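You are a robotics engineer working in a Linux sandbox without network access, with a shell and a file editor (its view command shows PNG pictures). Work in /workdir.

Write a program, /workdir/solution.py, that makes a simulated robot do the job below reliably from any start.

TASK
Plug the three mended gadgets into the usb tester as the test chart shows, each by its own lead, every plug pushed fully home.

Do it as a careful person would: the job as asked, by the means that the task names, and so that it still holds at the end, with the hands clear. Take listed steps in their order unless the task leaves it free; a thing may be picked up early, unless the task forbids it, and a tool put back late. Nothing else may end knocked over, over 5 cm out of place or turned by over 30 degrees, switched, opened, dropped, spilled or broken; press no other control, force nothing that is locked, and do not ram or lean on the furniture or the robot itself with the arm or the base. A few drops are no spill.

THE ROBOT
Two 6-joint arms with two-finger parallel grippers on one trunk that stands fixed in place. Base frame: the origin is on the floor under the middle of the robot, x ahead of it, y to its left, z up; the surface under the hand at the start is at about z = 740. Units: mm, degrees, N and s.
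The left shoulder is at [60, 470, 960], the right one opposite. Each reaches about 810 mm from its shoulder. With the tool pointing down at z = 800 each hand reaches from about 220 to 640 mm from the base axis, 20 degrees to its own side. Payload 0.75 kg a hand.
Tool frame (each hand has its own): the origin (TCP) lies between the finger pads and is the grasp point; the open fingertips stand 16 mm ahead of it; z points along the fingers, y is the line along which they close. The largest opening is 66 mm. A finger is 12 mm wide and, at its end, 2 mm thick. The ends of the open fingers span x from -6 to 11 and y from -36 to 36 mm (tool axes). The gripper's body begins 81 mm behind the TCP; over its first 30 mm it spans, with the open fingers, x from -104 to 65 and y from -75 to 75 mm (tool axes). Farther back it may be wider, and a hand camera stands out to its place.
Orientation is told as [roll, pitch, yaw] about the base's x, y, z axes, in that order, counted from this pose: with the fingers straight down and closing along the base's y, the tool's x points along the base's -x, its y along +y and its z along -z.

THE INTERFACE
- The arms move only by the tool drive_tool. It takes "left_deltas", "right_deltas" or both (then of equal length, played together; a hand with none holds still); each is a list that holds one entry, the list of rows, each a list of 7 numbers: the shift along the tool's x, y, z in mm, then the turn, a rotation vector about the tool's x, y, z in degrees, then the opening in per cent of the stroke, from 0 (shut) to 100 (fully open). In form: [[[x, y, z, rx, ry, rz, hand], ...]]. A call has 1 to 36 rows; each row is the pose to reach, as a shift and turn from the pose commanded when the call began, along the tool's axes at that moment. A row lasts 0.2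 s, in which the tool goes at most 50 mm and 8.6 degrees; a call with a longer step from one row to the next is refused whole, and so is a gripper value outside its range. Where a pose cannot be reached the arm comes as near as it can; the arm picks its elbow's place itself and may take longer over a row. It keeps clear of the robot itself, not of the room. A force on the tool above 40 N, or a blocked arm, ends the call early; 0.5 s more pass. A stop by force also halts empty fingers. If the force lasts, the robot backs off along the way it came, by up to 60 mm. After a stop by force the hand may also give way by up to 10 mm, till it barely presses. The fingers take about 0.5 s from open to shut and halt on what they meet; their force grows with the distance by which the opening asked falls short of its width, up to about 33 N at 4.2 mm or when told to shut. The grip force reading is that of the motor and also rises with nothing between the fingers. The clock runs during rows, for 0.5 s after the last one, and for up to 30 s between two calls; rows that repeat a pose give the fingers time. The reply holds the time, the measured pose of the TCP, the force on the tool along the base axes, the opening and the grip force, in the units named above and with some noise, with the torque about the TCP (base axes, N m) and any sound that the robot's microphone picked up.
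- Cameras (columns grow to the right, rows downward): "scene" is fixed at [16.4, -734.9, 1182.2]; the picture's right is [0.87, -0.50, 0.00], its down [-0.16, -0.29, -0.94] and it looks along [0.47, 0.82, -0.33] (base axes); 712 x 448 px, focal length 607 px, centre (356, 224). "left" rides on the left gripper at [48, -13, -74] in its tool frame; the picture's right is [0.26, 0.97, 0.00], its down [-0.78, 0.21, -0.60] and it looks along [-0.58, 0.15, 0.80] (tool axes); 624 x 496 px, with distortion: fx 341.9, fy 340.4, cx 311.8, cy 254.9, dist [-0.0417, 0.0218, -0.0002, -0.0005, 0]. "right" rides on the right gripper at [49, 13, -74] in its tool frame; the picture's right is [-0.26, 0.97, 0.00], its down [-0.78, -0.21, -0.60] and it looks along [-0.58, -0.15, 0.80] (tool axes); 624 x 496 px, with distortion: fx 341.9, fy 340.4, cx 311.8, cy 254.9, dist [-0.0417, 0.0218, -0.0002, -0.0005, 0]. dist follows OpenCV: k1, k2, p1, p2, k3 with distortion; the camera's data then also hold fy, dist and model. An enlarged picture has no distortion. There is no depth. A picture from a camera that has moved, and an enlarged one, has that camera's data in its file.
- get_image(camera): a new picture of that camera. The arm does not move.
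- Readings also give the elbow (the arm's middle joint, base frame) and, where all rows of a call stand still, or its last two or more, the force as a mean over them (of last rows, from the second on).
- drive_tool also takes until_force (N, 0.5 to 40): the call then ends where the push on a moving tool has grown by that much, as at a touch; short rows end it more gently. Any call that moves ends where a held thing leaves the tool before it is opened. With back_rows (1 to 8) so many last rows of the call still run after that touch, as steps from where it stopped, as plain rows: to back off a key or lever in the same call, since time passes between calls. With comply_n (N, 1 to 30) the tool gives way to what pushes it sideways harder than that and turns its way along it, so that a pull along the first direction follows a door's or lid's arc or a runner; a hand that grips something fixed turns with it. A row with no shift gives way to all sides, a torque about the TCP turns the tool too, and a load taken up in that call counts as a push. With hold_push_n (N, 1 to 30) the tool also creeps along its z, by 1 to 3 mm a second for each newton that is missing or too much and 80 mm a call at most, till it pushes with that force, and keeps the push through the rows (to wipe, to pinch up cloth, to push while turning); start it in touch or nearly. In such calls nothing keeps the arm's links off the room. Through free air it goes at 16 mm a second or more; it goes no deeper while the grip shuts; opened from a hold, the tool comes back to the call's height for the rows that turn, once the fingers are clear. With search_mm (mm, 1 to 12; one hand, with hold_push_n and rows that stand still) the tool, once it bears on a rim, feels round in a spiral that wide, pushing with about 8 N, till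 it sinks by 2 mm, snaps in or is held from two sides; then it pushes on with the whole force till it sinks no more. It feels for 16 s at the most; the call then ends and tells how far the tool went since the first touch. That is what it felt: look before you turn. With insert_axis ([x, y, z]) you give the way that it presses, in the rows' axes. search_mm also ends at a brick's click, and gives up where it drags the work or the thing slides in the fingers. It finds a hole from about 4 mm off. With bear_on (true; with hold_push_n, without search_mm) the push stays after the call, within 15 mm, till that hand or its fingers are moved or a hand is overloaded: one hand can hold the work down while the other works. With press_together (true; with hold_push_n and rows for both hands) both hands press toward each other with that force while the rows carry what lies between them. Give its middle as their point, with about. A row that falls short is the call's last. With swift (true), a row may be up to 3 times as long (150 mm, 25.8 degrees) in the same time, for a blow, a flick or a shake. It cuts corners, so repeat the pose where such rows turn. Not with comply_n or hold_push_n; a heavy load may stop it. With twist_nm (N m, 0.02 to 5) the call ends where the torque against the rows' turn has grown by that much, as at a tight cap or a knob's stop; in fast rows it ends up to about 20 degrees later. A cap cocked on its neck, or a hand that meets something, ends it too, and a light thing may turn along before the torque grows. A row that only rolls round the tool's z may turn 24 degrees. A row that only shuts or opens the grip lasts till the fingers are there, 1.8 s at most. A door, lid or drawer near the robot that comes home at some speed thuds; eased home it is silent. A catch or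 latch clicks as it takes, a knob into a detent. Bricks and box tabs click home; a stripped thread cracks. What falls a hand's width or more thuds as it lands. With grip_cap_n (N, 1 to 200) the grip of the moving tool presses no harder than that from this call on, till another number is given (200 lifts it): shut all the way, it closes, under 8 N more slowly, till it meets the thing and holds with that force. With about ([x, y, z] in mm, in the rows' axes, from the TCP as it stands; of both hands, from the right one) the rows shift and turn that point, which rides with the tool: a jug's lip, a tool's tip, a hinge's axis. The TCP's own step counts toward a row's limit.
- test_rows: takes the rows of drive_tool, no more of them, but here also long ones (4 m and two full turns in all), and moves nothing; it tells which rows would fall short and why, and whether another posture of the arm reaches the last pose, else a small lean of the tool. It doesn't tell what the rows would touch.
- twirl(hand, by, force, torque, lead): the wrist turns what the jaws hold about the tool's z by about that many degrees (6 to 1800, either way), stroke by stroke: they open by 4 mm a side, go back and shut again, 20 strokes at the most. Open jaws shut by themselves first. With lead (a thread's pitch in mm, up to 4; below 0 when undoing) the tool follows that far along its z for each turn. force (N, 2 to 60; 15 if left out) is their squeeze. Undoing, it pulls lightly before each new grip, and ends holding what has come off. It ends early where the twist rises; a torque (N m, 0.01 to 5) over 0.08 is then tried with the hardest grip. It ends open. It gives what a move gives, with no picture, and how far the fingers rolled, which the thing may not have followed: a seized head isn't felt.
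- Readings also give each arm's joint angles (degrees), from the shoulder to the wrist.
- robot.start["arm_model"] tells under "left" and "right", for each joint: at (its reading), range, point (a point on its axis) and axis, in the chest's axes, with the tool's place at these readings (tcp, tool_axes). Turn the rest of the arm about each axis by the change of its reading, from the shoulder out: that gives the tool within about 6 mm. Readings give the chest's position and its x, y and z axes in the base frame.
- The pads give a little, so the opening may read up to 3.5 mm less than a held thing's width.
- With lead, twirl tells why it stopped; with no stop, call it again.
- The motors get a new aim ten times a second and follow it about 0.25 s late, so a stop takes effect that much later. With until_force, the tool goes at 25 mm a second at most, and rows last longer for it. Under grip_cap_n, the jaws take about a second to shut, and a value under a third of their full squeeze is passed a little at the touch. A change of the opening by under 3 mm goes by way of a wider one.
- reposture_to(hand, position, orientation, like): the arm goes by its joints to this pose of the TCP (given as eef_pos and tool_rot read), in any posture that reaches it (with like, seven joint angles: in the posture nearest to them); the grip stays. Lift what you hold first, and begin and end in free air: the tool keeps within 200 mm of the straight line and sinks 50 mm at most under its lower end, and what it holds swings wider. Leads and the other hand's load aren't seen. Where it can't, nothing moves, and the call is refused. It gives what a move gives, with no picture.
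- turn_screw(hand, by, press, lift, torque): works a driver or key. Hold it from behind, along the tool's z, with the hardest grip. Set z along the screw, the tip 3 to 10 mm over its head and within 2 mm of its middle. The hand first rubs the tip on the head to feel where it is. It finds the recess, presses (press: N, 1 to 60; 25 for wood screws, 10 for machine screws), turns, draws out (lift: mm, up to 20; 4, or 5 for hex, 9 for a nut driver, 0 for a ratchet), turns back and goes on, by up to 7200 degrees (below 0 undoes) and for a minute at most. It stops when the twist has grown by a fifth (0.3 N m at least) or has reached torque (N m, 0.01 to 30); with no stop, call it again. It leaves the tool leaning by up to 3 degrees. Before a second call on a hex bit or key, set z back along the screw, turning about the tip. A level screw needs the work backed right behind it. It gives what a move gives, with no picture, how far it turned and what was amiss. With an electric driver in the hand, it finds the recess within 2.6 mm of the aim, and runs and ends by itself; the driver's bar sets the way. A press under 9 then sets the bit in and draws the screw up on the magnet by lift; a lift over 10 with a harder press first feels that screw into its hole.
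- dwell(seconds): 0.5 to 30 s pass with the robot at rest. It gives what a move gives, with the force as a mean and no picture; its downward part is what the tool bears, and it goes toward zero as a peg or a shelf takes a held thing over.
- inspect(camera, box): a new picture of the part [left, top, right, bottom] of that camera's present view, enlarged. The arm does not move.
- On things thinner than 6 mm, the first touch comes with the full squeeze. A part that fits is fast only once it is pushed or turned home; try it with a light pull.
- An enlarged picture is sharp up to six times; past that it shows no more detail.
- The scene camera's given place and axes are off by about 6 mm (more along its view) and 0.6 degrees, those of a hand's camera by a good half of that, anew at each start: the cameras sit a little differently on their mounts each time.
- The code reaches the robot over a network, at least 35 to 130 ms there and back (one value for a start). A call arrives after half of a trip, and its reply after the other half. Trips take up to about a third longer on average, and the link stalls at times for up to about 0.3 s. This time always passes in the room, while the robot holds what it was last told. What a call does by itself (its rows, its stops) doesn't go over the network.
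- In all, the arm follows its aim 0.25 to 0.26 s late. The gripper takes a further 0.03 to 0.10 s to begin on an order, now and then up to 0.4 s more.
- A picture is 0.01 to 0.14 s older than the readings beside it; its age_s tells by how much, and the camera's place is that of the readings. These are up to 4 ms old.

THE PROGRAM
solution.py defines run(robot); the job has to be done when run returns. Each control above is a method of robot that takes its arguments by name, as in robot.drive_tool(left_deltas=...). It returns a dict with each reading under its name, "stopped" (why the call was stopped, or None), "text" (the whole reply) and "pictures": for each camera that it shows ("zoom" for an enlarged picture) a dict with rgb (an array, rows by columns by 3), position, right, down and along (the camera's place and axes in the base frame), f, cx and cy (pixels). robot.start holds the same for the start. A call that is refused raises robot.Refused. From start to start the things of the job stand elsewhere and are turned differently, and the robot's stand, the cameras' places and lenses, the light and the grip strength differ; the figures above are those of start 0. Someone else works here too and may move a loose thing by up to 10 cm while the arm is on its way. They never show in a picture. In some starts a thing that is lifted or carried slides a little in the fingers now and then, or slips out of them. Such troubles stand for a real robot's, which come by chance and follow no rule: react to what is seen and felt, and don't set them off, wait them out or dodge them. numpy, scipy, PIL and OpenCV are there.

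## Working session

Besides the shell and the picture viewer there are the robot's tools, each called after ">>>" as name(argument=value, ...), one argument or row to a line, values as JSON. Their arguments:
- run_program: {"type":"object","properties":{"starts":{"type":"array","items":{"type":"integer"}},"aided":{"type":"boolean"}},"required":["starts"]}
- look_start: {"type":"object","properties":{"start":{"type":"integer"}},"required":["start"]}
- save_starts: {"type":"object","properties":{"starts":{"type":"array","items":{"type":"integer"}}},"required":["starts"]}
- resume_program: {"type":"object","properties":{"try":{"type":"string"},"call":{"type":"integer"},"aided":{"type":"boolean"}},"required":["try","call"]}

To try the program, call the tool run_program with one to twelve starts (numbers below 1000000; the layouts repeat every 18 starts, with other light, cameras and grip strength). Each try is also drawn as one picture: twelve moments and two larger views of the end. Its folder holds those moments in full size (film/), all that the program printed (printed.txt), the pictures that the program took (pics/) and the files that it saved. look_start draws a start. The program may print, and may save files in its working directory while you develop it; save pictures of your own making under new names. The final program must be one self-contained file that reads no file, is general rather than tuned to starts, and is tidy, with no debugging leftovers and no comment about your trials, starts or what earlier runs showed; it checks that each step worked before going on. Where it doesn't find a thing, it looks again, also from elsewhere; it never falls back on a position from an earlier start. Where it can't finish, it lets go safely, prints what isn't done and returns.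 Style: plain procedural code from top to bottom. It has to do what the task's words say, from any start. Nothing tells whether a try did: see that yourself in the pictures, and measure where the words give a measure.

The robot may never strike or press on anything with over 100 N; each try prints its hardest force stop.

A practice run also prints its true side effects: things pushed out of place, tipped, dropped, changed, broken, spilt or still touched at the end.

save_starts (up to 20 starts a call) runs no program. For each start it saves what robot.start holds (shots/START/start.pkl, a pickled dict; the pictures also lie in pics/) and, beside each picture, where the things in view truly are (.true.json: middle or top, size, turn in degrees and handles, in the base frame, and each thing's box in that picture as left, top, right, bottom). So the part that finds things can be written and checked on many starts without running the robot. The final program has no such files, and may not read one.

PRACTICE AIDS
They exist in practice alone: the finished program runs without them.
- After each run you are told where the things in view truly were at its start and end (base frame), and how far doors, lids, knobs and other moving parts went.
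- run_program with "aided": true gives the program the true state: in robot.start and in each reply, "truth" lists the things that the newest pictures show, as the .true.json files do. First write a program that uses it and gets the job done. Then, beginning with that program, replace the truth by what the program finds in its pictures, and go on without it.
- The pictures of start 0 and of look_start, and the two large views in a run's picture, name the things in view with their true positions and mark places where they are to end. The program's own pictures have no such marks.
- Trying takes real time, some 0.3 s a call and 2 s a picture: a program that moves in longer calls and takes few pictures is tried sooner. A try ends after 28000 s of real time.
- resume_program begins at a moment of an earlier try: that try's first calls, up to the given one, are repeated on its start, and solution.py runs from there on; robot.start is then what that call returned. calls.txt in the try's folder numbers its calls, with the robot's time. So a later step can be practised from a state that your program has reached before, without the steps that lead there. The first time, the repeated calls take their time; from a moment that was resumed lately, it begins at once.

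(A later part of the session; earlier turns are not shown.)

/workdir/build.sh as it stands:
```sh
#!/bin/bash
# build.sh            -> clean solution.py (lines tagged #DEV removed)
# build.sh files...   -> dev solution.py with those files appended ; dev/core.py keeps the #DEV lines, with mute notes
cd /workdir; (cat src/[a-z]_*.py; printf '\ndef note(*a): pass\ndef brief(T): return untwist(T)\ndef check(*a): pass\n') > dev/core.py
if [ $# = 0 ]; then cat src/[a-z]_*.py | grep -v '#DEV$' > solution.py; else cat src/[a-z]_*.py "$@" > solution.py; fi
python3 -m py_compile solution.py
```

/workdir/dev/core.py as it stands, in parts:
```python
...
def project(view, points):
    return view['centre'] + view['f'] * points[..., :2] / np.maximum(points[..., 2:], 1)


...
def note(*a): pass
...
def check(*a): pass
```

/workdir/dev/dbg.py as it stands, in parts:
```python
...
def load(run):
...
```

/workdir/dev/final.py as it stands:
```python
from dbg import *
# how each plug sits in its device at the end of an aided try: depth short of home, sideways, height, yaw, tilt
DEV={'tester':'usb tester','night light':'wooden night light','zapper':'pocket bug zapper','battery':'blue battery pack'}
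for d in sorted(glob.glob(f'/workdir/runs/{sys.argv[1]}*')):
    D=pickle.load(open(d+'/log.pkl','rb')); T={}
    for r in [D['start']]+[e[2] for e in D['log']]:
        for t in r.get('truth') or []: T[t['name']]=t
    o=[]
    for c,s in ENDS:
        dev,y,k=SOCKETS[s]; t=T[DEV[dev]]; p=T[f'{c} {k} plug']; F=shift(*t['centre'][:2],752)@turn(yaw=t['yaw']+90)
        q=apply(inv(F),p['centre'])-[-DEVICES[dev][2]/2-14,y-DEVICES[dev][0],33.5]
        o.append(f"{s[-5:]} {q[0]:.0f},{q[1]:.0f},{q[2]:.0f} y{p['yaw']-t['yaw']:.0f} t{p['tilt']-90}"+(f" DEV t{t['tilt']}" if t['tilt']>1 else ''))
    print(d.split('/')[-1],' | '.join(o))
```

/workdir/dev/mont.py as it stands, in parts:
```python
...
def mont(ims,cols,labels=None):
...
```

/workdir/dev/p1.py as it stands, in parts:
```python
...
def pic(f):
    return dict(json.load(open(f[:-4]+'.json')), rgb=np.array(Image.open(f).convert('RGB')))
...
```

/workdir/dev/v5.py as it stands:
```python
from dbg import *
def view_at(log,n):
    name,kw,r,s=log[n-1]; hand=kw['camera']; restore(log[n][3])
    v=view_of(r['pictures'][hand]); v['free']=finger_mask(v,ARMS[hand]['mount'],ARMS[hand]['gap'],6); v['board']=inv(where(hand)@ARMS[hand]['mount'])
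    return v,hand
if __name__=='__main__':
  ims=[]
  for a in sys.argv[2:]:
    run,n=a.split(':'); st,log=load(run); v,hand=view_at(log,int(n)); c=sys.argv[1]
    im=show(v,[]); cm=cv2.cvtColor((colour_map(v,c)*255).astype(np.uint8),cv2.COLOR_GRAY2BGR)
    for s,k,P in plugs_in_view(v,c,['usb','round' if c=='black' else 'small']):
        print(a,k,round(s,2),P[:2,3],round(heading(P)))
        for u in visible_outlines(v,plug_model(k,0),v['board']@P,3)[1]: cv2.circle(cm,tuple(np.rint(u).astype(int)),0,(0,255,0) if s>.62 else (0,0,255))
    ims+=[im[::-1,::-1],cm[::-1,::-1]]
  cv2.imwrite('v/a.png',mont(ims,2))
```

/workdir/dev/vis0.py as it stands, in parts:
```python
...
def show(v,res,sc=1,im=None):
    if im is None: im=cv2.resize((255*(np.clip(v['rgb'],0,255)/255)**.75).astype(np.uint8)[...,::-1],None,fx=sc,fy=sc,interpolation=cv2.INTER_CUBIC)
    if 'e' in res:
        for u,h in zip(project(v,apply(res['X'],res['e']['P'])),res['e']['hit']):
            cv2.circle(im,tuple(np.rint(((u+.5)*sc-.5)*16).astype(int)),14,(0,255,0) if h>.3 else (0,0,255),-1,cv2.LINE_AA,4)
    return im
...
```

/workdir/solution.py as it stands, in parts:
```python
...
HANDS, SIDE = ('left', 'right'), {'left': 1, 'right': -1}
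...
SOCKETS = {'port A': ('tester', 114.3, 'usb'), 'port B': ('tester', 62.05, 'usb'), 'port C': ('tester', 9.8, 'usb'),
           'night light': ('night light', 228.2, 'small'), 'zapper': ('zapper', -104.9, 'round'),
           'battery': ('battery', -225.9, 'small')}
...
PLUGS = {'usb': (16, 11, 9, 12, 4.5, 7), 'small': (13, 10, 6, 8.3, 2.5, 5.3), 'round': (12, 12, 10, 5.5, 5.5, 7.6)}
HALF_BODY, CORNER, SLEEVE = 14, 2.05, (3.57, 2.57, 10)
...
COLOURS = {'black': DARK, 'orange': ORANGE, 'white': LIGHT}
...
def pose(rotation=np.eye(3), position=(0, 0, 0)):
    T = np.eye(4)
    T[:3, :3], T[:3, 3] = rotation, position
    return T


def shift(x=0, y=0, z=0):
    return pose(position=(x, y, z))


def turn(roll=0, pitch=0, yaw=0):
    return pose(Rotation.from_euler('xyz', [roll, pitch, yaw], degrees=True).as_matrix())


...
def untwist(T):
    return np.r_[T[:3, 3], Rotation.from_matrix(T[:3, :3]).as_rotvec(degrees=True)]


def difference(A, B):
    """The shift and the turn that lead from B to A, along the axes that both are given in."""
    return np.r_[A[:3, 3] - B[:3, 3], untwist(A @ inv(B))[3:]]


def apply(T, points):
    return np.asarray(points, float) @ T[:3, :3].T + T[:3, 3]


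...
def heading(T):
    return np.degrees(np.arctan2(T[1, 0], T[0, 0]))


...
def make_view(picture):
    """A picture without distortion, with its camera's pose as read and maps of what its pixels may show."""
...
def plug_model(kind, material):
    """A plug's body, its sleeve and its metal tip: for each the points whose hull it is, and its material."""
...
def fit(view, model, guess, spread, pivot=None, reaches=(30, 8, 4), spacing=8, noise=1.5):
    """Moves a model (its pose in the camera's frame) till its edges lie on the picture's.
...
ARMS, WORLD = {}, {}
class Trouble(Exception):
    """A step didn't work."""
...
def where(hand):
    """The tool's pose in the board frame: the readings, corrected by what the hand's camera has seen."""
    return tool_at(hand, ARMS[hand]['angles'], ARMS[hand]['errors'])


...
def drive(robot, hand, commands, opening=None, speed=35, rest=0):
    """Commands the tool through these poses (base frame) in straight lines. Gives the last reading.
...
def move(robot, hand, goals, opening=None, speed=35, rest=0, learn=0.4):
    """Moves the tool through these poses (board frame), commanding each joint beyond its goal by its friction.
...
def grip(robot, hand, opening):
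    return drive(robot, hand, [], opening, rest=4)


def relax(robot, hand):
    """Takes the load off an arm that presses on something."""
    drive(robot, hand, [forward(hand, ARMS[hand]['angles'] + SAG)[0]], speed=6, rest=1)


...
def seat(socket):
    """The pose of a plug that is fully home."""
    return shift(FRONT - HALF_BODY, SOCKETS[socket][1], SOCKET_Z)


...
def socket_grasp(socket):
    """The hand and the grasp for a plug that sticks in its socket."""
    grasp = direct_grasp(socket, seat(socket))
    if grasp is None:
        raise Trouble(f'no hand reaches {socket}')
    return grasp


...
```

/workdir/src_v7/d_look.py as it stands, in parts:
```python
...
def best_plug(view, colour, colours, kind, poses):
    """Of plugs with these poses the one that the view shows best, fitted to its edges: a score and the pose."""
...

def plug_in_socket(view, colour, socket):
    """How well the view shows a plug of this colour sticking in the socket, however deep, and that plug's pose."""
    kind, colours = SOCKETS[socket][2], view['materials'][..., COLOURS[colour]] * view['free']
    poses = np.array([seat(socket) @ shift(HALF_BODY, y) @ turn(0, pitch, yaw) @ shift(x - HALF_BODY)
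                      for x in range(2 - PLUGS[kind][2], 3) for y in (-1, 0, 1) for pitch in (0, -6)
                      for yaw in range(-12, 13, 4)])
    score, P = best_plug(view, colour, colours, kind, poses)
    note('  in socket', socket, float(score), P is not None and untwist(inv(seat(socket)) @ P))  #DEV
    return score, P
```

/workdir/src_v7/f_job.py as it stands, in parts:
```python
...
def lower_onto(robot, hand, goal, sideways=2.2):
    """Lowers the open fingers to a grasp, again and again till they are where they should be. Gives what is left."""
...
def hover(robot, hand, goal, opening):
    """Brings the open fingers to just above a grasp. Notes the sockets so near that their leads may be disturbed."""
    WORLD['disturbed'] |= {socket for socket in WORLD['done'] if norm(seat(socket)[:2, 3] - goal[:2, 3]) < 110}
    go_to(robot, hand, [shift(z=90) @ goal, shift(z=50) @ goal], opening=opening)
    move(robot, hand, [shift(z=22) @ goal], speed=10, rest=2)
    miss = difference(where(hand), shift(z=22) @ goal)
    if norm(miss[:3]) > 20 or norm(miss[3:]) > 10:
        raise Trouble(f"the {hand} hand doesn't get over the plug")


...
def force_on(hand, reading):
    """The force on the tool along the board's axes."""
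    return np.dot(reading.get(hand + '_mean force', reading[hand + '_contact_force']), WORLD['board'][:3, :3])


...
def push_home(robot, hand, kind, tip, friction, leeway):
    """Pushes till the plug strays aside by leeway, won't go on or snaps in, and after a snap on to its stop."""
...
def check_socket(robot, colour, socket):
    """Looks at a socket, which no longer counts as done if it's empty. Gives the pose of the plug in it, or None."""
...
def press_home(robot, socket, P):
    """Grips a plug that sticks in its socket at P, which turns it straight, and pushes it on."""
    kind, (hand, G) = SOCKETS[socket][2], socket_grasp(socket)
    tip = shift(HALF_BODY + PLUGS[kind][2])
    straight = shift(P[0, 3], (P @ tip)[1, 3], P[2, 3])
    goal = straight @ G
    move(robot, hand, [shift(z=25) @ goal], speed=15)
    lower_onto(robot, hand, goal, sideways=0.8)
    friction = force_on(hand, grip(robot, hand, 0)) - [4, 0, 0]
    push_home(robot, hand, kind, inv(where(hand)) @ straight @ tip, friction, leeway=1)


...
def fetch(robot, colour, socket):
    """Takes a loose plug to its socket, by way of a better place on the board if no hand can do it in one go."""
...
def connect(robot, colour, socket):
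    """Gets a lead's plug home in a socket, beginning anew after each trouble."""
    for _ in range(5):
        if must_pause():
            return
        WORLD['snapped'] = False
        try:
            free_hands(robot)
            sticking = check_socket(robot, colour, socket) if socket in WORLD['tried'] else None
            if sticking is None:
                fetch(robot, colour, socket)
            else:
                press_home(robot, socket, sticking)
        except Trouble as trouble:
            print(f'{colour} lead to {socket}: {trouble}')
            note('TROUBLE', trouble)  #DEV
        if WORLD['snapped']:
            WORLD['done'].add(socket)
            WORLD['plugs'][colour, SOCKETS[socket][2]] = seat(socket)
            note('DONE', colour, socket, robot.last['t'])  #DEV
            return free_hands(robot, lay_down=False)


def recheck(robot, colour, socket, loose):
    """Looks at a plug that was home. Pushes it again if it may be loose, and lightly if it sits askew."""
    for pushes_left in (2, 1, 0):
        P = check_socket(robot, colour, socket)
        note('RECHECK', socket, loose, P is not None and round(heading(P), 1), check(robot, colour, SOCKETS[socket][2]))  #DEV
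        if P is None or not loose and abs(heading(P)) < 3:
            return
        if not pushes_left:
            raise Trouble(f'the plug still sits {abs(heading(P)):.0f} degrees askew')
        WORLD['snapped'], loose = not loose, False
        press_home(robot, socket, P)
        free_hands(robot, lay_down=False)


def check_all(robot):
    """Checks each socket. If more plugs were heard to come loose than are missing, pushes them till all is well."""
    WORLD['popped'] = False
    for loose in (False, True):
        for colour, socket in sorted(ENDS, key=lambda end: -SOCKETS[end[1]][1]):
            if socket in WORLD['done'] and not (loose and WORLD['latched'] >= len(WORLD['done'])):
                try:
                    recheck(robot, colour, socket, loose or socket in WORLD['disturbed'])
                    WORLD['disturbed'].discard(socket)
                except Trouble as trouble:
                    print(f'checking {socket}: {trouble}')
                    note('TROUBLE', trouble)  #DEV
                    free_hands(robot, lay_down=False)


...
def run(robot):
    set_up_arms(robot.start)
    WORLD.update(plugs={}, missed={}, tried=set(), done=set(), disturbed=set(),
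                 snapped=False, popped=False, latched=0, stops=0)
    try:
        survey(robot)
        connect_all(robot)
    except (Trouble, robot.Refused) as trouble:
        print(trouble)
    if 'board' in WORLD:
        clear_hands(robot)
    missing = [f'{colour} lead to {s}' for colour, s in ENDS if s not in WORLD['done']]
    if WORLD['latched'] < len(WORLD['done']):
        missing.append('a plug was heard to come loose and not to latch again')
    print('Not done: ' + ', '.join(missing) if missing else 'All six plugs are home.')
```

```bash
cd /workdir; python3 - <<'E'
def sub(f, a, b):
    s = open(f).read(); assert s.count(a) == 1, (f, a, s.count(a)); open(f, 'w').write(s.replace(a, b))
s=open('src/d_look.py').read()
s=s[:s.index('def plug_in_socket')]+'''def sticking(socket, x, y, pitch, yaw):
    """The pose of a plug whose body's front is shifted from its place at the socket's mouth and turned about it."""
    return seat(socket) @ shift(HALF_BODY + x, y) @ turn(0, pitch, yaw) @ shift(-HALF_BODY)


def plug_in_socket(view, colour, socket):
    """How well the view shows a plug of this colour sticking in the socket, however deep, and that plug's pose."""
    kind, colours = SOCKETS[socket][2], view['materials'][..., COLOURS[colour]] * view['free']
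    poses = np.array([sticking(socket, 0, y, pitch, yaw) @ shift(x) for x in range(2 - PLUGS[kind][2], 3)
                      for y in (-1, 0, 1) for pitch in (0, -6) for yaw in range(-12, 13, 4)])
    score, P = best_plug(view, colour, colours, kind, poses)
    if P is not None:
        guesses = view['board'] @ [P] + [sticking(socket, 0, 0, pitch, heading(P)) for pitch in (0, -5)]
        found = max((fit(view, plug_model(kind, COLOURS[colour]), X, [1.5, 1, 0.3, 0.7, 5, 4], X @ shift(HALF_BODY + 3),
                         reaches=(14, 4), spacing=2) for X in guesses), key=lambda f: f['count'])
        P = inv(view['board']) @ found['pose']
    note('  in socket', socket, float(score), P is not None and untwist(inv(seat(socket)) @ P))  #DEV
    return score, P


def droop(socket, P):
    """How much too low the rear of a plug at P looks from behind and above: it hangs down or isn't fully in."""
    return (apply(seat(socket), [-HALF_BODY, 0, 0]) - apply(P, [-HALF_BODY, 0, 0])) @ [0.85, 0, 1]
'''
s=s.replace("view['board'] @ [P] + [sticking(socket, 0, 0, pitch, heading(P)) for pitch in (0, -5)]","view['board'] @ [P, *(sticking(socket, 0, 0, pitch, heading(P)) for pitch in (0, -5))]")
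open('src/d_look.py','w').write(s)
sub('src/f_job.py', '''    """Grips a plug that sticks in its socket at P, which turns it straight, and pushes it on."""
    kind, (hand, G) = SOCKETS[socket][2], socket_grasp(socket)
    tip = shift(HALF_BODY + PLUGS[kind][2])
    straight = shift(P[0, 3], (P @ tip)[1, 3], P[2, 3])
    goal = straight @ G
    move(robot, hand, [shift(z=25) @ goal], speed=15)
    lower_onto(robot, hand, goal, sideways=0.8)
    friction = force_on(hand, grip(robot, hand, 0)) - [4, 0, 0]
    push_home(robot, hand, kind, inv(where(hand)) @ straight @ tip, friction, leeway=1)
''', '''    """Grips a plug that sticks in its socket at P, which turns it straight, lifts it level and pushes it on."""
    kind, (hand, G) = SOCKETS[socket][2], socket_grasp(socket)
    tip, pitch = shift(HALF_BODY + PLUGS[kind][2]), np.clip(untwist(P)[4], -9, 0)
    x, y = difference(P @ tip, seat(socket) @ tip)[:2]
    straight, level = sticking(socket, x, y, pitch, 0), sticking(socket, x, y, 0, 0)
    move(robot, hand, [shift(z=25) @ straight @ G], speed=15)
    lower_onto(robot, hand, straight @ G, sideways=0.8)
    friction = force_on(hand, grip(robot, hand, 0)) - [4, 0, 0]
    held = inv(where(hand)) @ straight
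    if pitch < -2.5:
        move(robot, hand, [level @ inv(held)], speed=3, rest=2, learn=0)
        note('  levelled', pitch, difference(where(hand) @ held, level))  #DEV
    push_home(robot, hand, kind, held @ tip, friction, leeway=1)
''')
sub('src/f_job.py', """            sticking = check_socket(robot, colour, socket) if socket in WORLD['tried'] else None
            if sticking is None:
                fetch(robot, colour, socket)
            else:
                press_home(robot, socket, sticking)
""", """            P = check_socket(robot, colour, socket) if socket in WORLD['tried'] else None
            if P is None:
                fetch(robot, colour, socket)
            else:
                press_home(robot, socket, P)
""")
sub('src/f_job.py', '''    """Looks at a plug that was home. Pushes it again if it may be loose, and lightly if it sits askew."""''',
 '''    """Looks at a plug that was home. Pushes it again if it droops or may be loose, and lightly if it sits askew."""''')
sub('src/f_job.py', """P is not None and round(heading(P), 1), check(robot, colour, SOCKETS[socket][2]))  #DEV
        if P is None or not loose and abs(heading(P)) < 3:
            return
        if not pushes_left:
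            raise Trouble(f'the plug still sits {abs(heading(P)):.0f} degrees askew')
""", """P is not None and round(heading(P), 1), check(robot, colour, SOCKETS[socket][2]), 'droop', P is not None and round(droop(socket, P), 1))  #DEV
        if P is None:
            return
        loose = loose or droop(socket, P) > 2.3
        if not loose and abs(heading(P)) < 3:
            return
        if not pushes_left:
            raise Trouble("the plug still doesn't sit straight")
""")
s=open('src/f_job.py').read().replace("WORLD['disturbed']","WORLD['doubtful']").replace("disturbed=set()","doubtful=set()"); open('src/f_job.py','w').write(s)
sub('src/f_job.py', """                    print(f'checking {socket}: {trouble}')
""", """                    print(f'checking {socket}: {trouble}')
                    WORLD['doubtful'].add(socket)
""")
sub('src/f_job.py', """    if WORLD['latched'] < len(WORLD['done']):
        missing.append(""", """    missing += [f'the plug in {s} may not be fully home' for s in sorted(WORLD['done'] & WORLD['doubtful'])]
    if WORLD['latched'] < len(WORLD['done']):
        missing.append(""")
E
./build.sh; python3 dev/lint.py | grep -v "shadows"; python3 dev/lint.py | grep -E "shadows (sticking|droop)"; awk 'length>120' solution.py; cp solution.py dev/clean_5.py; cp dev/clean_4.py solution.py
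cd dev; cat > p3.py <<'E'
from p1 import *
def ev(s):
    f,B,free,colour,socket,tr=s; v=make_view(pic(f)); v['board']=B; v['free']=free.astype(np.float32)
    sc,P=plug_in_socket(v,colour,socket); d=untwist(inv(seat(socket)@shift(HALF_BODY))@P@shift(HALF_BODY))
    return droop(socket,P),f"{f[14:26]} {f.split('/')[-1]:14s} {socket:12s} {sc:.2f} {d} {tr[:40]}", d
if __name__=='__main__':
    S=sum((pickle.load(open(f'seats{n}.pkl','rb')) for n in sys.argv[1:]),[])
    R=sorted(Pool(2).map(ev,S*2),key=lambda r:r[0])
    for r in R[:5]+R[-14:]: print(round(r[0],1),r[1])
    D=np.array([r[2] for r in R]); print(len(R),np.percentile([r[0] for r in R],[5,50,95]),'yaw',D[:,5].min(),D[:,5].max(),'pitch',np.sort(D[:,4])[:8],np.sort(D[:,4])[-8:])
E
OMP_NUM_THREADS=1 python3 p3.py 037 038
```

```text
unused {'run'}
-1.1 038_start178 277_right.png  battery      0.86 [ 0.13  0.29  0.08  0.2   1.77 -0.41] 
-1.1 038_start178 277_right.png  battery      0.86 [ 0.13  0.29  0.08  0.2   1.77 -0.41] 
-0.9 038_start173 252_right.png  battery      0.87 [-0.08  0.53  0.2   0.34  1.46 -0.2 ] 
-0.8 038_start184 248_right.png  battery      0.85 [-0.06  0.36  0.12  0.14  1.55 -0.39] 
-0.8 038_start184 248_right.png  battery      0.85 [-0.06  0.36  0.12  0.14  1.54 -0.39] 
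1.0 037_start172 757_right.png  zapper       0.49 [-0.07  0.37 -0.01 -0.39 -1.92 -0.64] truth [  41. -105.   34.] 0 tilt 91 [779
1.0 037_start172 757_right.png  zapper       0.49 [-0.07  0.37 -0.01 -0.39 -1.93 -0.63] truth [  41. -105.   34.] 0 tilt 91 [779
1.0 037_start170 381_left.png   port B       0.66 [-0.49 -0.45 -0.06 -0.29 -1.17  0.63] truth [41. 61. 34.] 1 tilt 90 [780.0, 79
1.0 037_start170 381_left.png   port B       0.66 [-0.49 -0.45 -0.06 -0.29 -1.17  0.63] truth [41. 61. 34.] 1 tilt 90 [780.0, 79
1.1 038_start175 255_left.png   night light  0.86 [-0.49 -0.78  0.12 -0.41 -1.64 -0.57] 
1.1 038_start175 255_left.png   night light  0.86 [-0.48 -0.78  0.12 -0.41 -1.65 -0.57] 
1.1 037_start169 395_left.png   port B       0.60 [-2.56 -0.63 -0.   -0.23  2.14  0.38] truth [41. 61. 34.] 0 tilt 91 [780.0, 79
1.1 037_start169 395_left.png   port B       0.60 [-2.56 -0.63 -0.   -0.23  2.14  0.38] truth [41. 61. 34.] 0 tilt 91 [780.0, 79
1.2 038_start177 273_left.png   night light  0.89 [-0.54 -1.14  0.37 -0.38 -2.31 -0.44] 
1.2 038_start177 273_left.png   night light  0.89 [-0.54 -1.14  0.37 -0.38 -2.31 -0.44] 
1.3 037_start169 333_left.png   port B       0.64 [-1.06 -0.64  0.14 -0.32 -1.21  0.49] truth [40. 62. 34.] 1 tilt 90 [780.0, 79
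1.3 037_start169 333_left.png   port B       0.64 [-1.06 -0.64  0.14 -0.32 -1.22  0.49] truth [40. 62. 34.] 1 tilt 90 [780.0, 79
3.0 038_start175 257_left.png   port A       0.84 [-1.65 -1.39  0.39 -0.57 -4.21  0.35] 
3.0 038_start175 257_left.png   port A       0.84 [-1.65 -1.39  0.39 -0.57 -4.21  0.35] 
260 [-0.79  0.49  0.99] yaw -0.9698559518878775 1.5028772371423107 pitch [-6.59 -6.57 -4.21 -4.21 -3.12 -3.12 -3.07 -2.7 ] [3.13 3.26 3.54 3.6  3.92 3.92 4.14 4.16]
```

```bash
cd /workdir; python3 - <<'E'
def sub(f, a, b):
    s = open(f).read(); assert s.count(a) == 1, (f, a, s.count(a)); open(f, 'w').write(s.replace(a, b))
sub('src/f_job.py', "np.clip(untwist(P)[4], -9, 0)", "np.clip(max(untwist(P)[4], -2 * droop(socket, P)), -9, 0)")
sub('src/f_job.py', "pitch < -2.5", "pitch < -3")
sub('src/f_job.py', "droop(socket, P) > 2.3", "droop(socket, P) > 2.1")
E
cat > dev/faults6.py <<'E'

# ---- development: bends latched plugs down, and draws some of the usb plugs a little way out, before letting go
_free_hands = free_hands
TURNED = set()
def free_hands(robot, lay_down=True):
    seed = int(abs(robot.start['left_eef_pos'][0] * 10 + robot.start['right_eef_pos'][1] * 1000))
    for hand in HANDS:
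        new = WORLD['done'] - TURNED
        if not lay_down and new and ARMS[hand]['opening'] == 0:
            socket = new.pop(); TURNED.add(socket)
            rng = np.random.default_rng(seed + len(TURNED))
            angle, out = -rng.uniform(5, 9), rng.choice([0, 5]) * socket.startswith('port')
            C = ARMS[hand]['command'].copy()
            Pv = C @ inv(where(hand)) @ seat(socket) @ shift(HALF_BODY + 3)
            r = drive(robot, hand, [Pv @ shift(-out, 0, -2) @ turn(pitch=angle) @ inv(Pv) @ C], speed=3, rest=3)
            relax(robot, hand)
            note('TURNED', socket, round(angle, 1), out, r.get('heard'))
    return _free_hands(robot, lay_down)
E
./build.sh; awk 'length>120' solution.py; cp solution.py dev/clean_5.py; ./build.sh dev/hook.py dev/faults6.py
```

```text
(no output)
```

>>> run_program(
  starts=[175,185,186,187],
  aided=true,
)

```text
start 175: the program ran to its end; ended at 567 s after 289 calls; force stops 0; side effects: none; picture: runs/039_start175/film.png
truly, at the start (base frame, mm): white lead middle [296.0, -26.0, 754.0]; white small plug middle [295.0, 169.0, 757.0], turned 0.0 degrees; white usb plug middle [297.0, -222.0, 757.0], turned -180.0 degrees; orange lead middle [346.0, -56.0, 754.0]; orange usb plug middle [345.0, 156.0, 757.0], turned 0.0 degrees; orange small plug middle [348.0, -266.0, 757.0], turned -180.0 degrees; black lead middle [396.0, -35.0, 754.0]; black usb plug middle [395.0, 161.0, 757.0], turned 0.0 degrees; black round plug middle [397.0, -232.0, 758.0], turned -180.0 degrees; blue battery pack middle [528.0, -271.0, 778.0], turned -90.0 degrees; pocket bug zapper middle [527.0, -150.0, 804.0], turned -90.0 degrees; folded blue shirt middle [391.0, -475.0, 771.0], turned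 -89.0 degrees; wooden night light middle [520.0, 183.0, 806.0], turned -90.0 degrees; usb tester middle [526.0, 17.0, 787.0], turned -90.0 degrees; brown work board middle [431.0, -45.0, 752.0], turned -90.0 degrees; red football shirt middle [668.0, -467.0, 776.0]
truly, at the end (base frame, mm): white lead middle [372.0, 128.0, 767.0]; white small plug middle [473.0, 182.0, 786.0], turned -90.0 degrees; white usb plug middle [474.0, 67.0, 784.0], turned -89.0 degrees; orange lead middle [379.0, -151.0, 767.0]; orange usb plug middle [475.0, -36.0, 785.0], turned -89.0 degrees; orange small plug middle [475.0, -271.0, 785.0], turned -90.0 degrees; black lead middle [381.0, -58.0, 767.0]; black usb plug middle [475.0, 16.0, 785.0], turned -91.0 degrees; black round plug middle [475.0, -150.0, 785.0], turned -90.0 degrees; folded blue shirt middle [391.0, -475.0, 771.0], turned -89.0 degrees; folded blue shirt middle [390.0, -483.0, 750.0], turned -91.0 degrees; green football shirt middle [502.0, 367.0, 776.0]; white wash tub middle [500.0, 365.0, 775.0], turned -90.0 degrees; blue battery pack middle [531.0, -271.0, 778.0], turned -90.0 degrees; wooden night light middle [524.0, 182.0, 806.0], turned -90.0 degrees; pocket bug zapper middle [530.0, -150.0, 804.0], turned -90.0 degrees
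All six plugs are home.

start 185: the program ran to its end; ended at 594 s after 280 calls; force stops 0; side effects: none; picture: runs/039_start185/film.png
truly, at the start (base frame, mm): white lead middle [348.0, -77.0, 754.0]; white small plug middle [355.0, 118.0, 757.0], turned -2.0 degrees; white usb plug middle [340.0, -273.0, 757.0], turned 178.0 degrees; orange lead middle [396.0, -109.0, 754.0]; orange usb plug middle [404.0, 102.0, 757.0], turned -2.0 degrees; orange small plug middle [389.0, -319.0, 757.0], turned 178.0 degrees; black lead middle [446.0, -91.0, 754.0]; black usb plug middle [454.0, 106.0, 757.0], turned -2.0 degrees; black round plug middle [440.0, -287.0, 758.0], turned 178.0 degrees; blue battery pack middle [568.0, -331.0, 778.0], turned -92.0 degrees; pocket bug zapper middle [573.0, -211.0, 804.0], turned -92.0 degrees; folded blue shirt middle [441.0, -525.0, 771.0], turned -89.0 degrees; brown work board middle [482.0, -102.0, 752.0], turned -92.0 degrees; wooden night light middle [580.0, 122.0, 806.0], turned -92.0 degrees; folded blue shirt middle [440.0, -533.0, 750.0], turned -91.0 degrees; usb tester middle [579.0, -44.0, 787.0], turned -92.0 degrees
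truly, at the end (base frame, mm): white lead middle [429.0, 77.0, 769.0]; white small plug middle [532.0, 124.0, 785.0], turned -95.0 degrees; white usb plug middle [529.0, 10.0, 786.0], turned -92.0 degrees; orange lead middle [427.0, -198.0, 767.0]; orange usb plug middle [525.0, -93.0, 785.0], turned -92.0 degrees; orange small plug middle [515.0, -329.0, 785.0], turned -93.0 degrees; black lead middle [431.0, -122.0, 766.0]; black usb plug middle [527.0, -41.0, 785.0], turned -93.0 degrees; black round plug middle [520.0, -208.0, 786.0], turned -92.0 degrees; folded blue shirt middle [441.0, -525.0, 771.0], turned -89.0 degrees; folded blue shirt middle [440.0, -533.0, 750.0], turned -91.0 degrees; green football shirt middle [552.0, 317.0, 776.0]; blue battery pack middle [571.0, -332.0, 778.0], turned -92.0 degrees; white wash tub middle [550.0, 315.0, 775.0], turned -90.0 degrees; pocket bug zapper middle [575.0, -210.0, 804.0], turned -92.0 degrees; brown work board middle [484.0, -102.0, 752.0], turned -92.0 degrees
All six plugs are home.

start 186: the program ran to its end; ended at 516 s after 269 calls; force stops 0; side effects: none; picture: runs/039_start186/film.png
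truly, at the start (base frame, mm): white lead middle [293.0, -37.0, 754.0]; white small plug middle [289.0, 158.0, 757.0], turned 1.0 degrees; white usb plug middle [298.0, -234.0, 757.0], turned -179.0 degrees; orange lead middle [343.0, -66.0, 754.0]; orange usb plug middle [339.0, 145.0, 757.0], turned 1.0 degrees; orange small plug middle [349.0, -276.0, 757.0], turned -179.0 degrees; black lead middle [393.0, -45.0, 754.0]; black usb plug middle [389.0, 151.0, 757.0], turned 1.0 degrees; black round plug middle [398.0, -242.0, 758.0], turned -179.0 degrees; wooden night light middle [513.0, 176.0, 806.0], turned -89.0 degrees; brown work board middle [429.0, -54.0, 752.0], turned -89.0 degrees; usb tester middle [522.0, 10.0, 787.0], turned -89.0 degrees; pocket bug zapper middle [526.0, -157.0, 804.0], turned -89.0 degrees; blue battery pack middle [529.0, -278.0, 778.0], turned -89.0 degrees; folded blue shirt middle [391.0, -475.0, 771.0], turned -89.0 degrees
truly, at the end (base frame, mm): white lead middle [366.0, 119.0, 769.0]; white small plug middle [465.0, 174.0, 786.0], turned -89.0 degrees; white usb plug middle [469.0, 59.0, 786.0], turned -88.0 degrees; orange lead middle [378.0, -160.0, 766.0]; orange usb plug middle [472.0, -44.0, 785.0], turned -88.0 degrees; orange small plug middle [475.0, -278.0, 785.0], turned -91.0 degrees; black lead middle [379.0, -68.0, 767.0]; black usb plug middle [470.0, 8.0, 786.0], turned -89.0 degrees; black round plug middle [474.0, -158.0, 785.0], turned -89.0 degrees; folded blue shirt middle [391.0, -475.0, 771.0], turned -89.0 degrees; folded blue shirt middle [390.0, -483.0, 750.0], turned -91.0 degrees; green football shirt middle [502.0, 367.0, 776.0]; white wash tub middle [500.0, 365.0, 775.0], turned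 -90.0 degrees; blue battery pack middle [532.0, -278.0, 778.0], turned -89.0 degrees; wooden night light middle [516.0, 175.0, 806.0], turned -89.0 degrees; pocket bug zapper middle [529.0, -157.0, 804.0], turned -89.0 degrees
All six plugs are home.

start 187: the program ran to its end; ended at 480 s after 252 calls; force stops 0; side effects: none; picture: runs/039_start187/film.png
truly, at the start (base frame, mm): white lead middle [317.0, -24.0, 754.0]; white small plug middle [321.0, 171.0, 757.0], turned -1.0 degrees; white usb plug middle [313.0, -220.0, 757.0], turned 179.0 degrees; orange lead middle [366.0, -55.0, 754.0]; orange usb plug middle [371.0, 156.0, 757.0], turned -1.0 degrees; orange small plug middle [362.0, -265.0, 757.0], turned 179.0 degrees; black lead middle [416.0, -36.0, 754.0]; black usb plug middle [421.0, 160.0, 757.0], turned -1.0 degrees; black round plug middle [413.0, -233.0, 758.0], turned 179.0 degrees; wooden night light middle [546.0, 179.0, 806.0], turned -91.0 degrees; usb tester middle [548.0, 13.0, 787.0], turned -91.0 degrees; brown work board middle [452.0, -47.0, 752.0], turned -91.0 degrees; pocket bug zapper middle [545.0, -154.0, 804.0], turned -91.0 degrees; green football shirt middle [502.0, 367.0, 776.0]; white wash tub middle [500.0, 365.0, 775.0], turned -90.0 degrees; blue battery pack middle [542.0, -275.0, 778.0], turned -91.0 degrees
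truly, at the end (base frame, mm): white lead middle [396.0, 130.0, 769.0]; white small plug middle [498.0, 179.0, 786.0], turned -92.0 degrees; white usb plug middle [497.0, 65.0, 786.0], turned -91.0 degrees; orange lead middle [397.0, -151.0, 766.0]; orange usb plug middle [495.0, -39.0, 785.0], turned -91.0 degrees; orange small plug middle [489.0, -273.0, 785.0], turned -92.0 degrees; black lead middle [402.0, -56.0, 767.0]; black usb plug middle [496.0, 14.0, 785.0], turned -92.0 degrees; black round plug middle [492.0, -152.0, 785.0], turned -91.0 degrees; folded blue shirt middle [391.0, -475.0, 771.0], turned -89.0 degrees; folded blue shirt middle [390.0, -483.0, 750.0], turned -91.0 degrees; green football shirt middle [502.0, 367.0, 776.0]; white wash tub middle [500.0, 365.0, 775.0], turned -90.0 degrees; blue battery pack middle [545.0, -275.0, 778.0], turned -91.0 degrees; wooden night light middle [549.0, 178.0, 806.0], turned -91.0 degrees; pocket bug zapper middle [547.0, -154.0, 804.0], turned -91.0 degrees
All six plugs are home.
```

```bash
cd /workdir; cp dev/clean_4.py solution.py; for d in runs/039*; do echo "== $d"; grep -a -E "TURNED|RECHECK|levelled|TEXT|TROUBLE" $d/log.txt | cut -c1-150; done; cd dev; python3 final.py 039
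```

```text
== runs/039_start175
[35] TURNED zapper -8.1 0 None
[71] TURNED port B -5.9 5 None
[106] TURNED battery -6.0 0 None
[144] TURNED port C -7.3 0 None
[178] TURNED night light -8.2 0 None
[221] TURNED port A -7.0 5 None
[225] RECHECK night light False -0.4 truth [ 37. 227.  33.] 0 tilt 92 [779.0, 791.0] droop 2.7
[229]   levelled -4.57 [ 0.35  0.2   0.27 -0.19 -0.1  -0.02]
[241] RECHECK night light False -0.1 truth [ 39. 227.  33.] 0 tilt 92 [780.0, 791.0] droop 1.4
[243] RECHECK port A False 1.2 truth [ 38. 113.  32.] 1 tilt 94 [777.0, 792.0] droop 2.3
[261] RECHECK port A False 1.5 truth [ 40. 113.  32.] 1 tilt 96 [776.0, 792.0] droop 2.5
[277] RECHECK port A False 1.0 truth [ 40. 113.  32.] 1 tilt 96 [776.0, 792.0] droop 1.9
[280] RECHECK port B False -1.8 truth [41. 62. 33.] -1 tilt 91 [779.0, 791.0] droop 0.9
[283] RECHECK port C False 0.4 truth [41. 10. 33.] 1 tilt 92 [779.0, 792.0] droop 1.4
[286] RECHECK zapper False -0.6 truth [  41. -104.   33.] 0 tilt 91 [779.0, 792.0] droop 1.8
[288] RECHECK battery False -0.5 truth [  41. -225.   33.] 0 tilt 91 [780.0, 791.0] droop 1.1
== runs/039_start185
[34] TURNED zapper -7.4 0 None
[87] TURNED port B -8.1 5 None
[118] TURNED battery -6.5 0 None
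[157] TURNED port C -7.6 5 None
[188] TURNED night light -7.3 0 None
[247] TURNED port A -6.6 0 None
[251] RECHECK night light False -2.4 truth [ 40. 228.  33.] -3 tilt 92 [780.0, 791.0] droop 2.0
[253] RECHECK port A False -0.4 truth [ 41. 115.  32.] 0 tilt 95 [777.0, 792.0] droop 3.0
[260]   levelled -5.94 [ 0.2  -0.32  0.27  0.07  0.14  0.29]
[269] RECHECK port A False -0.5 truth [ 41. 114.  34.] 0 tilt 88 [780.0, 793.0] droop -0.6
[272] RECHECK port B False -1.7 truth [41. 62. 33.] -1 tilt 91 [779.0, 791.0] droop 0.8
[274] RECHECK port C False 0.0 truth [41. 10. 33.] 0 tilt 92 [779.0, 792.0] droop 1.5
[277] RECHECK zapper False 0.4 truth [  40. -105.   34.] 0 tilt 91 [779.0, 792.0] droop 1.4
[279] RECHECK battery False -1.3 truth [  39. -226.   33.] -1 tilt 91 [780.0, 791.0] droop -0.5
== runs/039_start186
[37] TURNED zapper -6.8 0 None
[70] TURNED port B -5.1 5 None
[101] TURNED battery -9.0 0 None
[139] TURNED port C -6.5 5 None
[175] TURNED night light -8.5 0 None
[217] TURNED port A -8.5 0 None
[221] RECHECK night light False -1.9 truth [ 38. 227.  33.] -2 tilt 92 [779.0, 791.0] droop 2.4
[229]   levelled -4.1 [ 0.3  -0.3  -0.02 -0.35  0.13  0.13]
[239] RECHECK night light False -0.1 truth [ 38. 227.  34.] 0 tilt 88 [781.0, 792.0] droop -0.2
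[241] RECHECK port A False 0.5 truth [ 40. 113.  33.] 1 tilt 94 [778.0, 792.0] droop 2.5
[247]   levelled -3.17 [ 0.04 -0.09  0.27  0.12  0.01  0.23]
[258] RECHECK port A False 1.0 truth [ 40. 113.  34.] 1 tilt 90 [780.0, 792.0] droop -0.1
[260] RECHECK port B False -0.9 truth [40. 62. 34.] 0 tilt 91 [780.0, 791.0] droop 0.9
[263] RECHECK port C False 0.5 truth [41. 10. 33.] 1 tilt 92 [779.0, 792.0] droop 1.0
[266] RECHECK zapper False -0.5 truth [  41. -104.   33.] 0 tilt 91 [779.0, 792.0] droop 1.3
[268] RECHECK battery False -2.2 truth [  40. -224.   33.] -2 tilt 92 [780.0, 791.0] droop 0.4
== runs/039_start187
[37] TURNED zapper -7.3 0 None
[84] TURNED port B -8.8 0 None
[114] TURNED battery -6.3 0 None
[150] TURNED port C -8.7 0 None
[182] TURNED night light -6.0 0 None
[219] TURNED port A -6.1 5 None
[223] RECHECK night light False -0.1 truth [ 40. 227.  33.] 0 tilt 91 [780.0, 791.0] droop 1.3
[225] RECHECK port A False 0.4 truth [ 40. 113.  32.] 0 tilt 95 [777.0, 792.0] droop 3.2
[230]   levelled -5.78 [-0.05 -0.06  0.33  0.09 -0.09 -0.12]
[241] RECHECK port A False 0.2 truth [ 41. 113.  34.] 0 tilt 90 [780.0, 792.0] droop 0.2
[243] RECHECK port B False -1.2 truth [41. 62. 33.] -1 tilt 91 [779.0, 791.0] droop 1.1
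[246] RECHECK port C False 0.5 truth [41.  9. 33.] 0 tilt 92 [779.0, 792.0] droop 1.9
[249] RECHECK zapper False -0.6 truth [  40. -104.   33.] 0 tilt 91 [779.0, 792.0] droop 1.6
[251] RECHECK battery False -0.3 truth [  39. -225.   33.] -1 tilt 91 [780.0, 791.0] droop -0.5
039_start175 apper -1,0,-0 y0 t1 | ort B 0,0,-0 y-1 t1 | ttery -2,0,-0 y0 t1 | ort C 0,0,-0 y1 t2 | light -2,0,0 y0 t1 | ort A -1,-1,-2 y1 t6
039_start185 apper -1,0,0 y0 t1 | ort B -1,0,-0 y-1 t1 | ttery -2,1,-0 y-1 t1 | ort C -1,0,-0 y0 t2 | light -2,0,-0 y-3 t2 | ort A -1,-1,0 y0 t-2
039_start186 apper -1,-0,-0 y0 t1 | ort B -1,1,0 y-1 t1 | ttery -3,1,-0 y-2 t2 | ort C -1,1,-0 y0 t2 | light -2,-0,0 y0 t-1 | ort A -0,-0,0 y0 t0
039_start187 apper -1,1,-0 y0 t1 | ort B -1,1,-0 y-1 t1 | ttery -2,1,-0 y-1 t1 | ort C -1,0,-0 y0 t2 | light -2,0,0 y-1 t1 | ort A -1,-0,0 y0 t0
```

```bash
cd /workdir/dev; grep -a "in socket port A" ../runs/039_start175/log.txt; export OMP_NUM_THREADS=1; python3 p2.py 039 > /dev/null; cat > p4.py <<'E'
from p1 import *
S=[s for s in pickle.load(open('seats039.pkl','rb')) if s[4]=='port A'][:6]; ims=[]
for f,B,free,colour,socket,tr in S:
    v=make_view(pic(f)); v['board']=B; v['free']=free.astype(np.float32); kind='usb'
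    sc,P=plug_in_socket(v,colour,socket)
    for x,p in ((0,0),(0,-5),(-3,0)):
        X=B@sticking(socket,x,0,p,heading(P)); r=fit(v,plug_model(kind,COLOURS[colour]),X,[1.5,1,.3,.7,5,4],X@shift(17),reaches=(14,4),spacing=2)
        Q=inv(B)@r['pose']; print(f[-12:],x,p,round(r['count'],1),untwist(inv(seat(socket)@shift(14))@Q@shift(14)),round(droop(socket,Q),1),tr[:36])
    r=fit(v,plug_model(kind,COLOURS[colour]),B@P,[.1]*6,reaches=(4,),spacing=2)
    im=show(v,r,5); u=project(v,apply(B@P,[-4,0,0]))*5; u=u.astype(int); ims.append(im[u[1]-260:u[1]+260,u[0]-180:u[0]+180][::-1,::-1])
cv2.imwrite('/workdir/v/a.png',mont(ims,3))
E
python3 p4.py
```

```text
[243]   in socket port A 0.85 [-3.15 -1.51  0.48  0.11 -0.62  1.19]
[261]   in socket port A 0.84 [-2.57 -1.85  0.09  0.21 -1.6   1.46]
[277]   in socket port A 0.84 [-2.49 -1.55  0.38  0.16 -0.81  1.05]
284_left.png 0 0 94.1 [-2.26 -1.1   0.13  0.1   0.17  1.49] 1.7 truth [ 38. 113.  32.] 1 tilt 94 [77
284_left.png 0 -5 98.3 [-2.35 -1.14  0.2   0.09 -1.    1.31] 2.3 truth [ 38. 113.  32.] 1 tilt 94 [77
284_left.png -3 0 99.3 [-2.73 -1.15  0.33  0.08 -0.72  1.32] 2.3 truth [ 38. 113.  32.] 1 tilt 94 [77
304_left.png 0 0 93.0 [-1.88 -1.35  0.1   0.18 -0.32  1.71] 1.6 truth [ 40. 113.  32.] 1 tilt 96 [77
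304_left.png 0 -5 100.0 [-1.85 -1.54  0.17 -0.44 -2.49  1.17] 2.6 truth [ 40. 113.  32.] 1 tilt 96 [77
304_left.png -3 0 99.4 [-2.36 -1.56  0.26 -0.44 -1.7   1.2 ] 2.6 truth [ 40. 113.  32.] 1 tilt 96 [77
321_left.png 0 0 96.6 [-1.71 -1.2   0.1   0.12 -1.12  1.18] 1.9 truth [ 40. 113.  32.] 1 tilt 96 [77
321_left.png 0 -5 98.0 [-1.75 -1.22  0.24  0.12 -1.41  1.14] 1.9 truth [ 40. 113.  32.] 1 tilt 96 [77
321_left.png -3 0 100.0 [-2.26 -1.23  0.32  0.08 -0.75  1.16] 2.0 truth [ 40. 113.  32.] 1 tilt 96 [77
295_left.png 0 0 101.5 [-0.11 -0.19 -0.08 -0.25 -5.47 -0.39] 2.7 truth [ 41. 115.  32.] 0 tilt 95 [77
295_left.png 0 -5 105.5 [-0.31 -0.2   0.11 -0.25 -6.07 -0.4 ] 3.0 truth [ 41. 115.  32.] 0 tilt 95 [77
295_left.png -3 0 103.6 [-0.59 -0.22  0.14 -0.24 -5.64 -0.38] 3.0 truth [ 41. 115.  32.] 0 tilt 95 [77
312_left.png 0 0 92.4 [ 0.36 -0.28  0.27 -0.21  0.25 -0.43] -0.7 truth [ 41. 114.  34.] 0 tilt 88 [78
312_left.png 0 -5 96.3 [ 0.43 -0.3   0.48 -0.27 -0.49 -0.52] -0.6 truth [ 41. 114.  34.] 0 tilt 88 [78
312_left.png -3 0 93.1 [-0.34 -0.31  0.49 -0.19  0.82 -0.31] -0.6 truth [ 41. 114.  34.] 0 tilt 88 [78
282_left.png 0 0 103.9 [-1.25 -1.06  0.07  0.06 -0.3   0.57] 1.1 truth [ 40. 113.  33.] 1 tilt 94 [77
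282_left.png 0 -5 116.8 [-1.02 -1.07  0.07  0.06 -3.66  0.46] 2.5 truth [ 40. 113.  33.] 1 tilt 94 [77
282_left.png -3 0 117.6 [-1.27 -1.08  0.12  0.06 -3.05  0.45] 2.4 truth [ 40. 113.  33.] 1 tilt 94 [77
```

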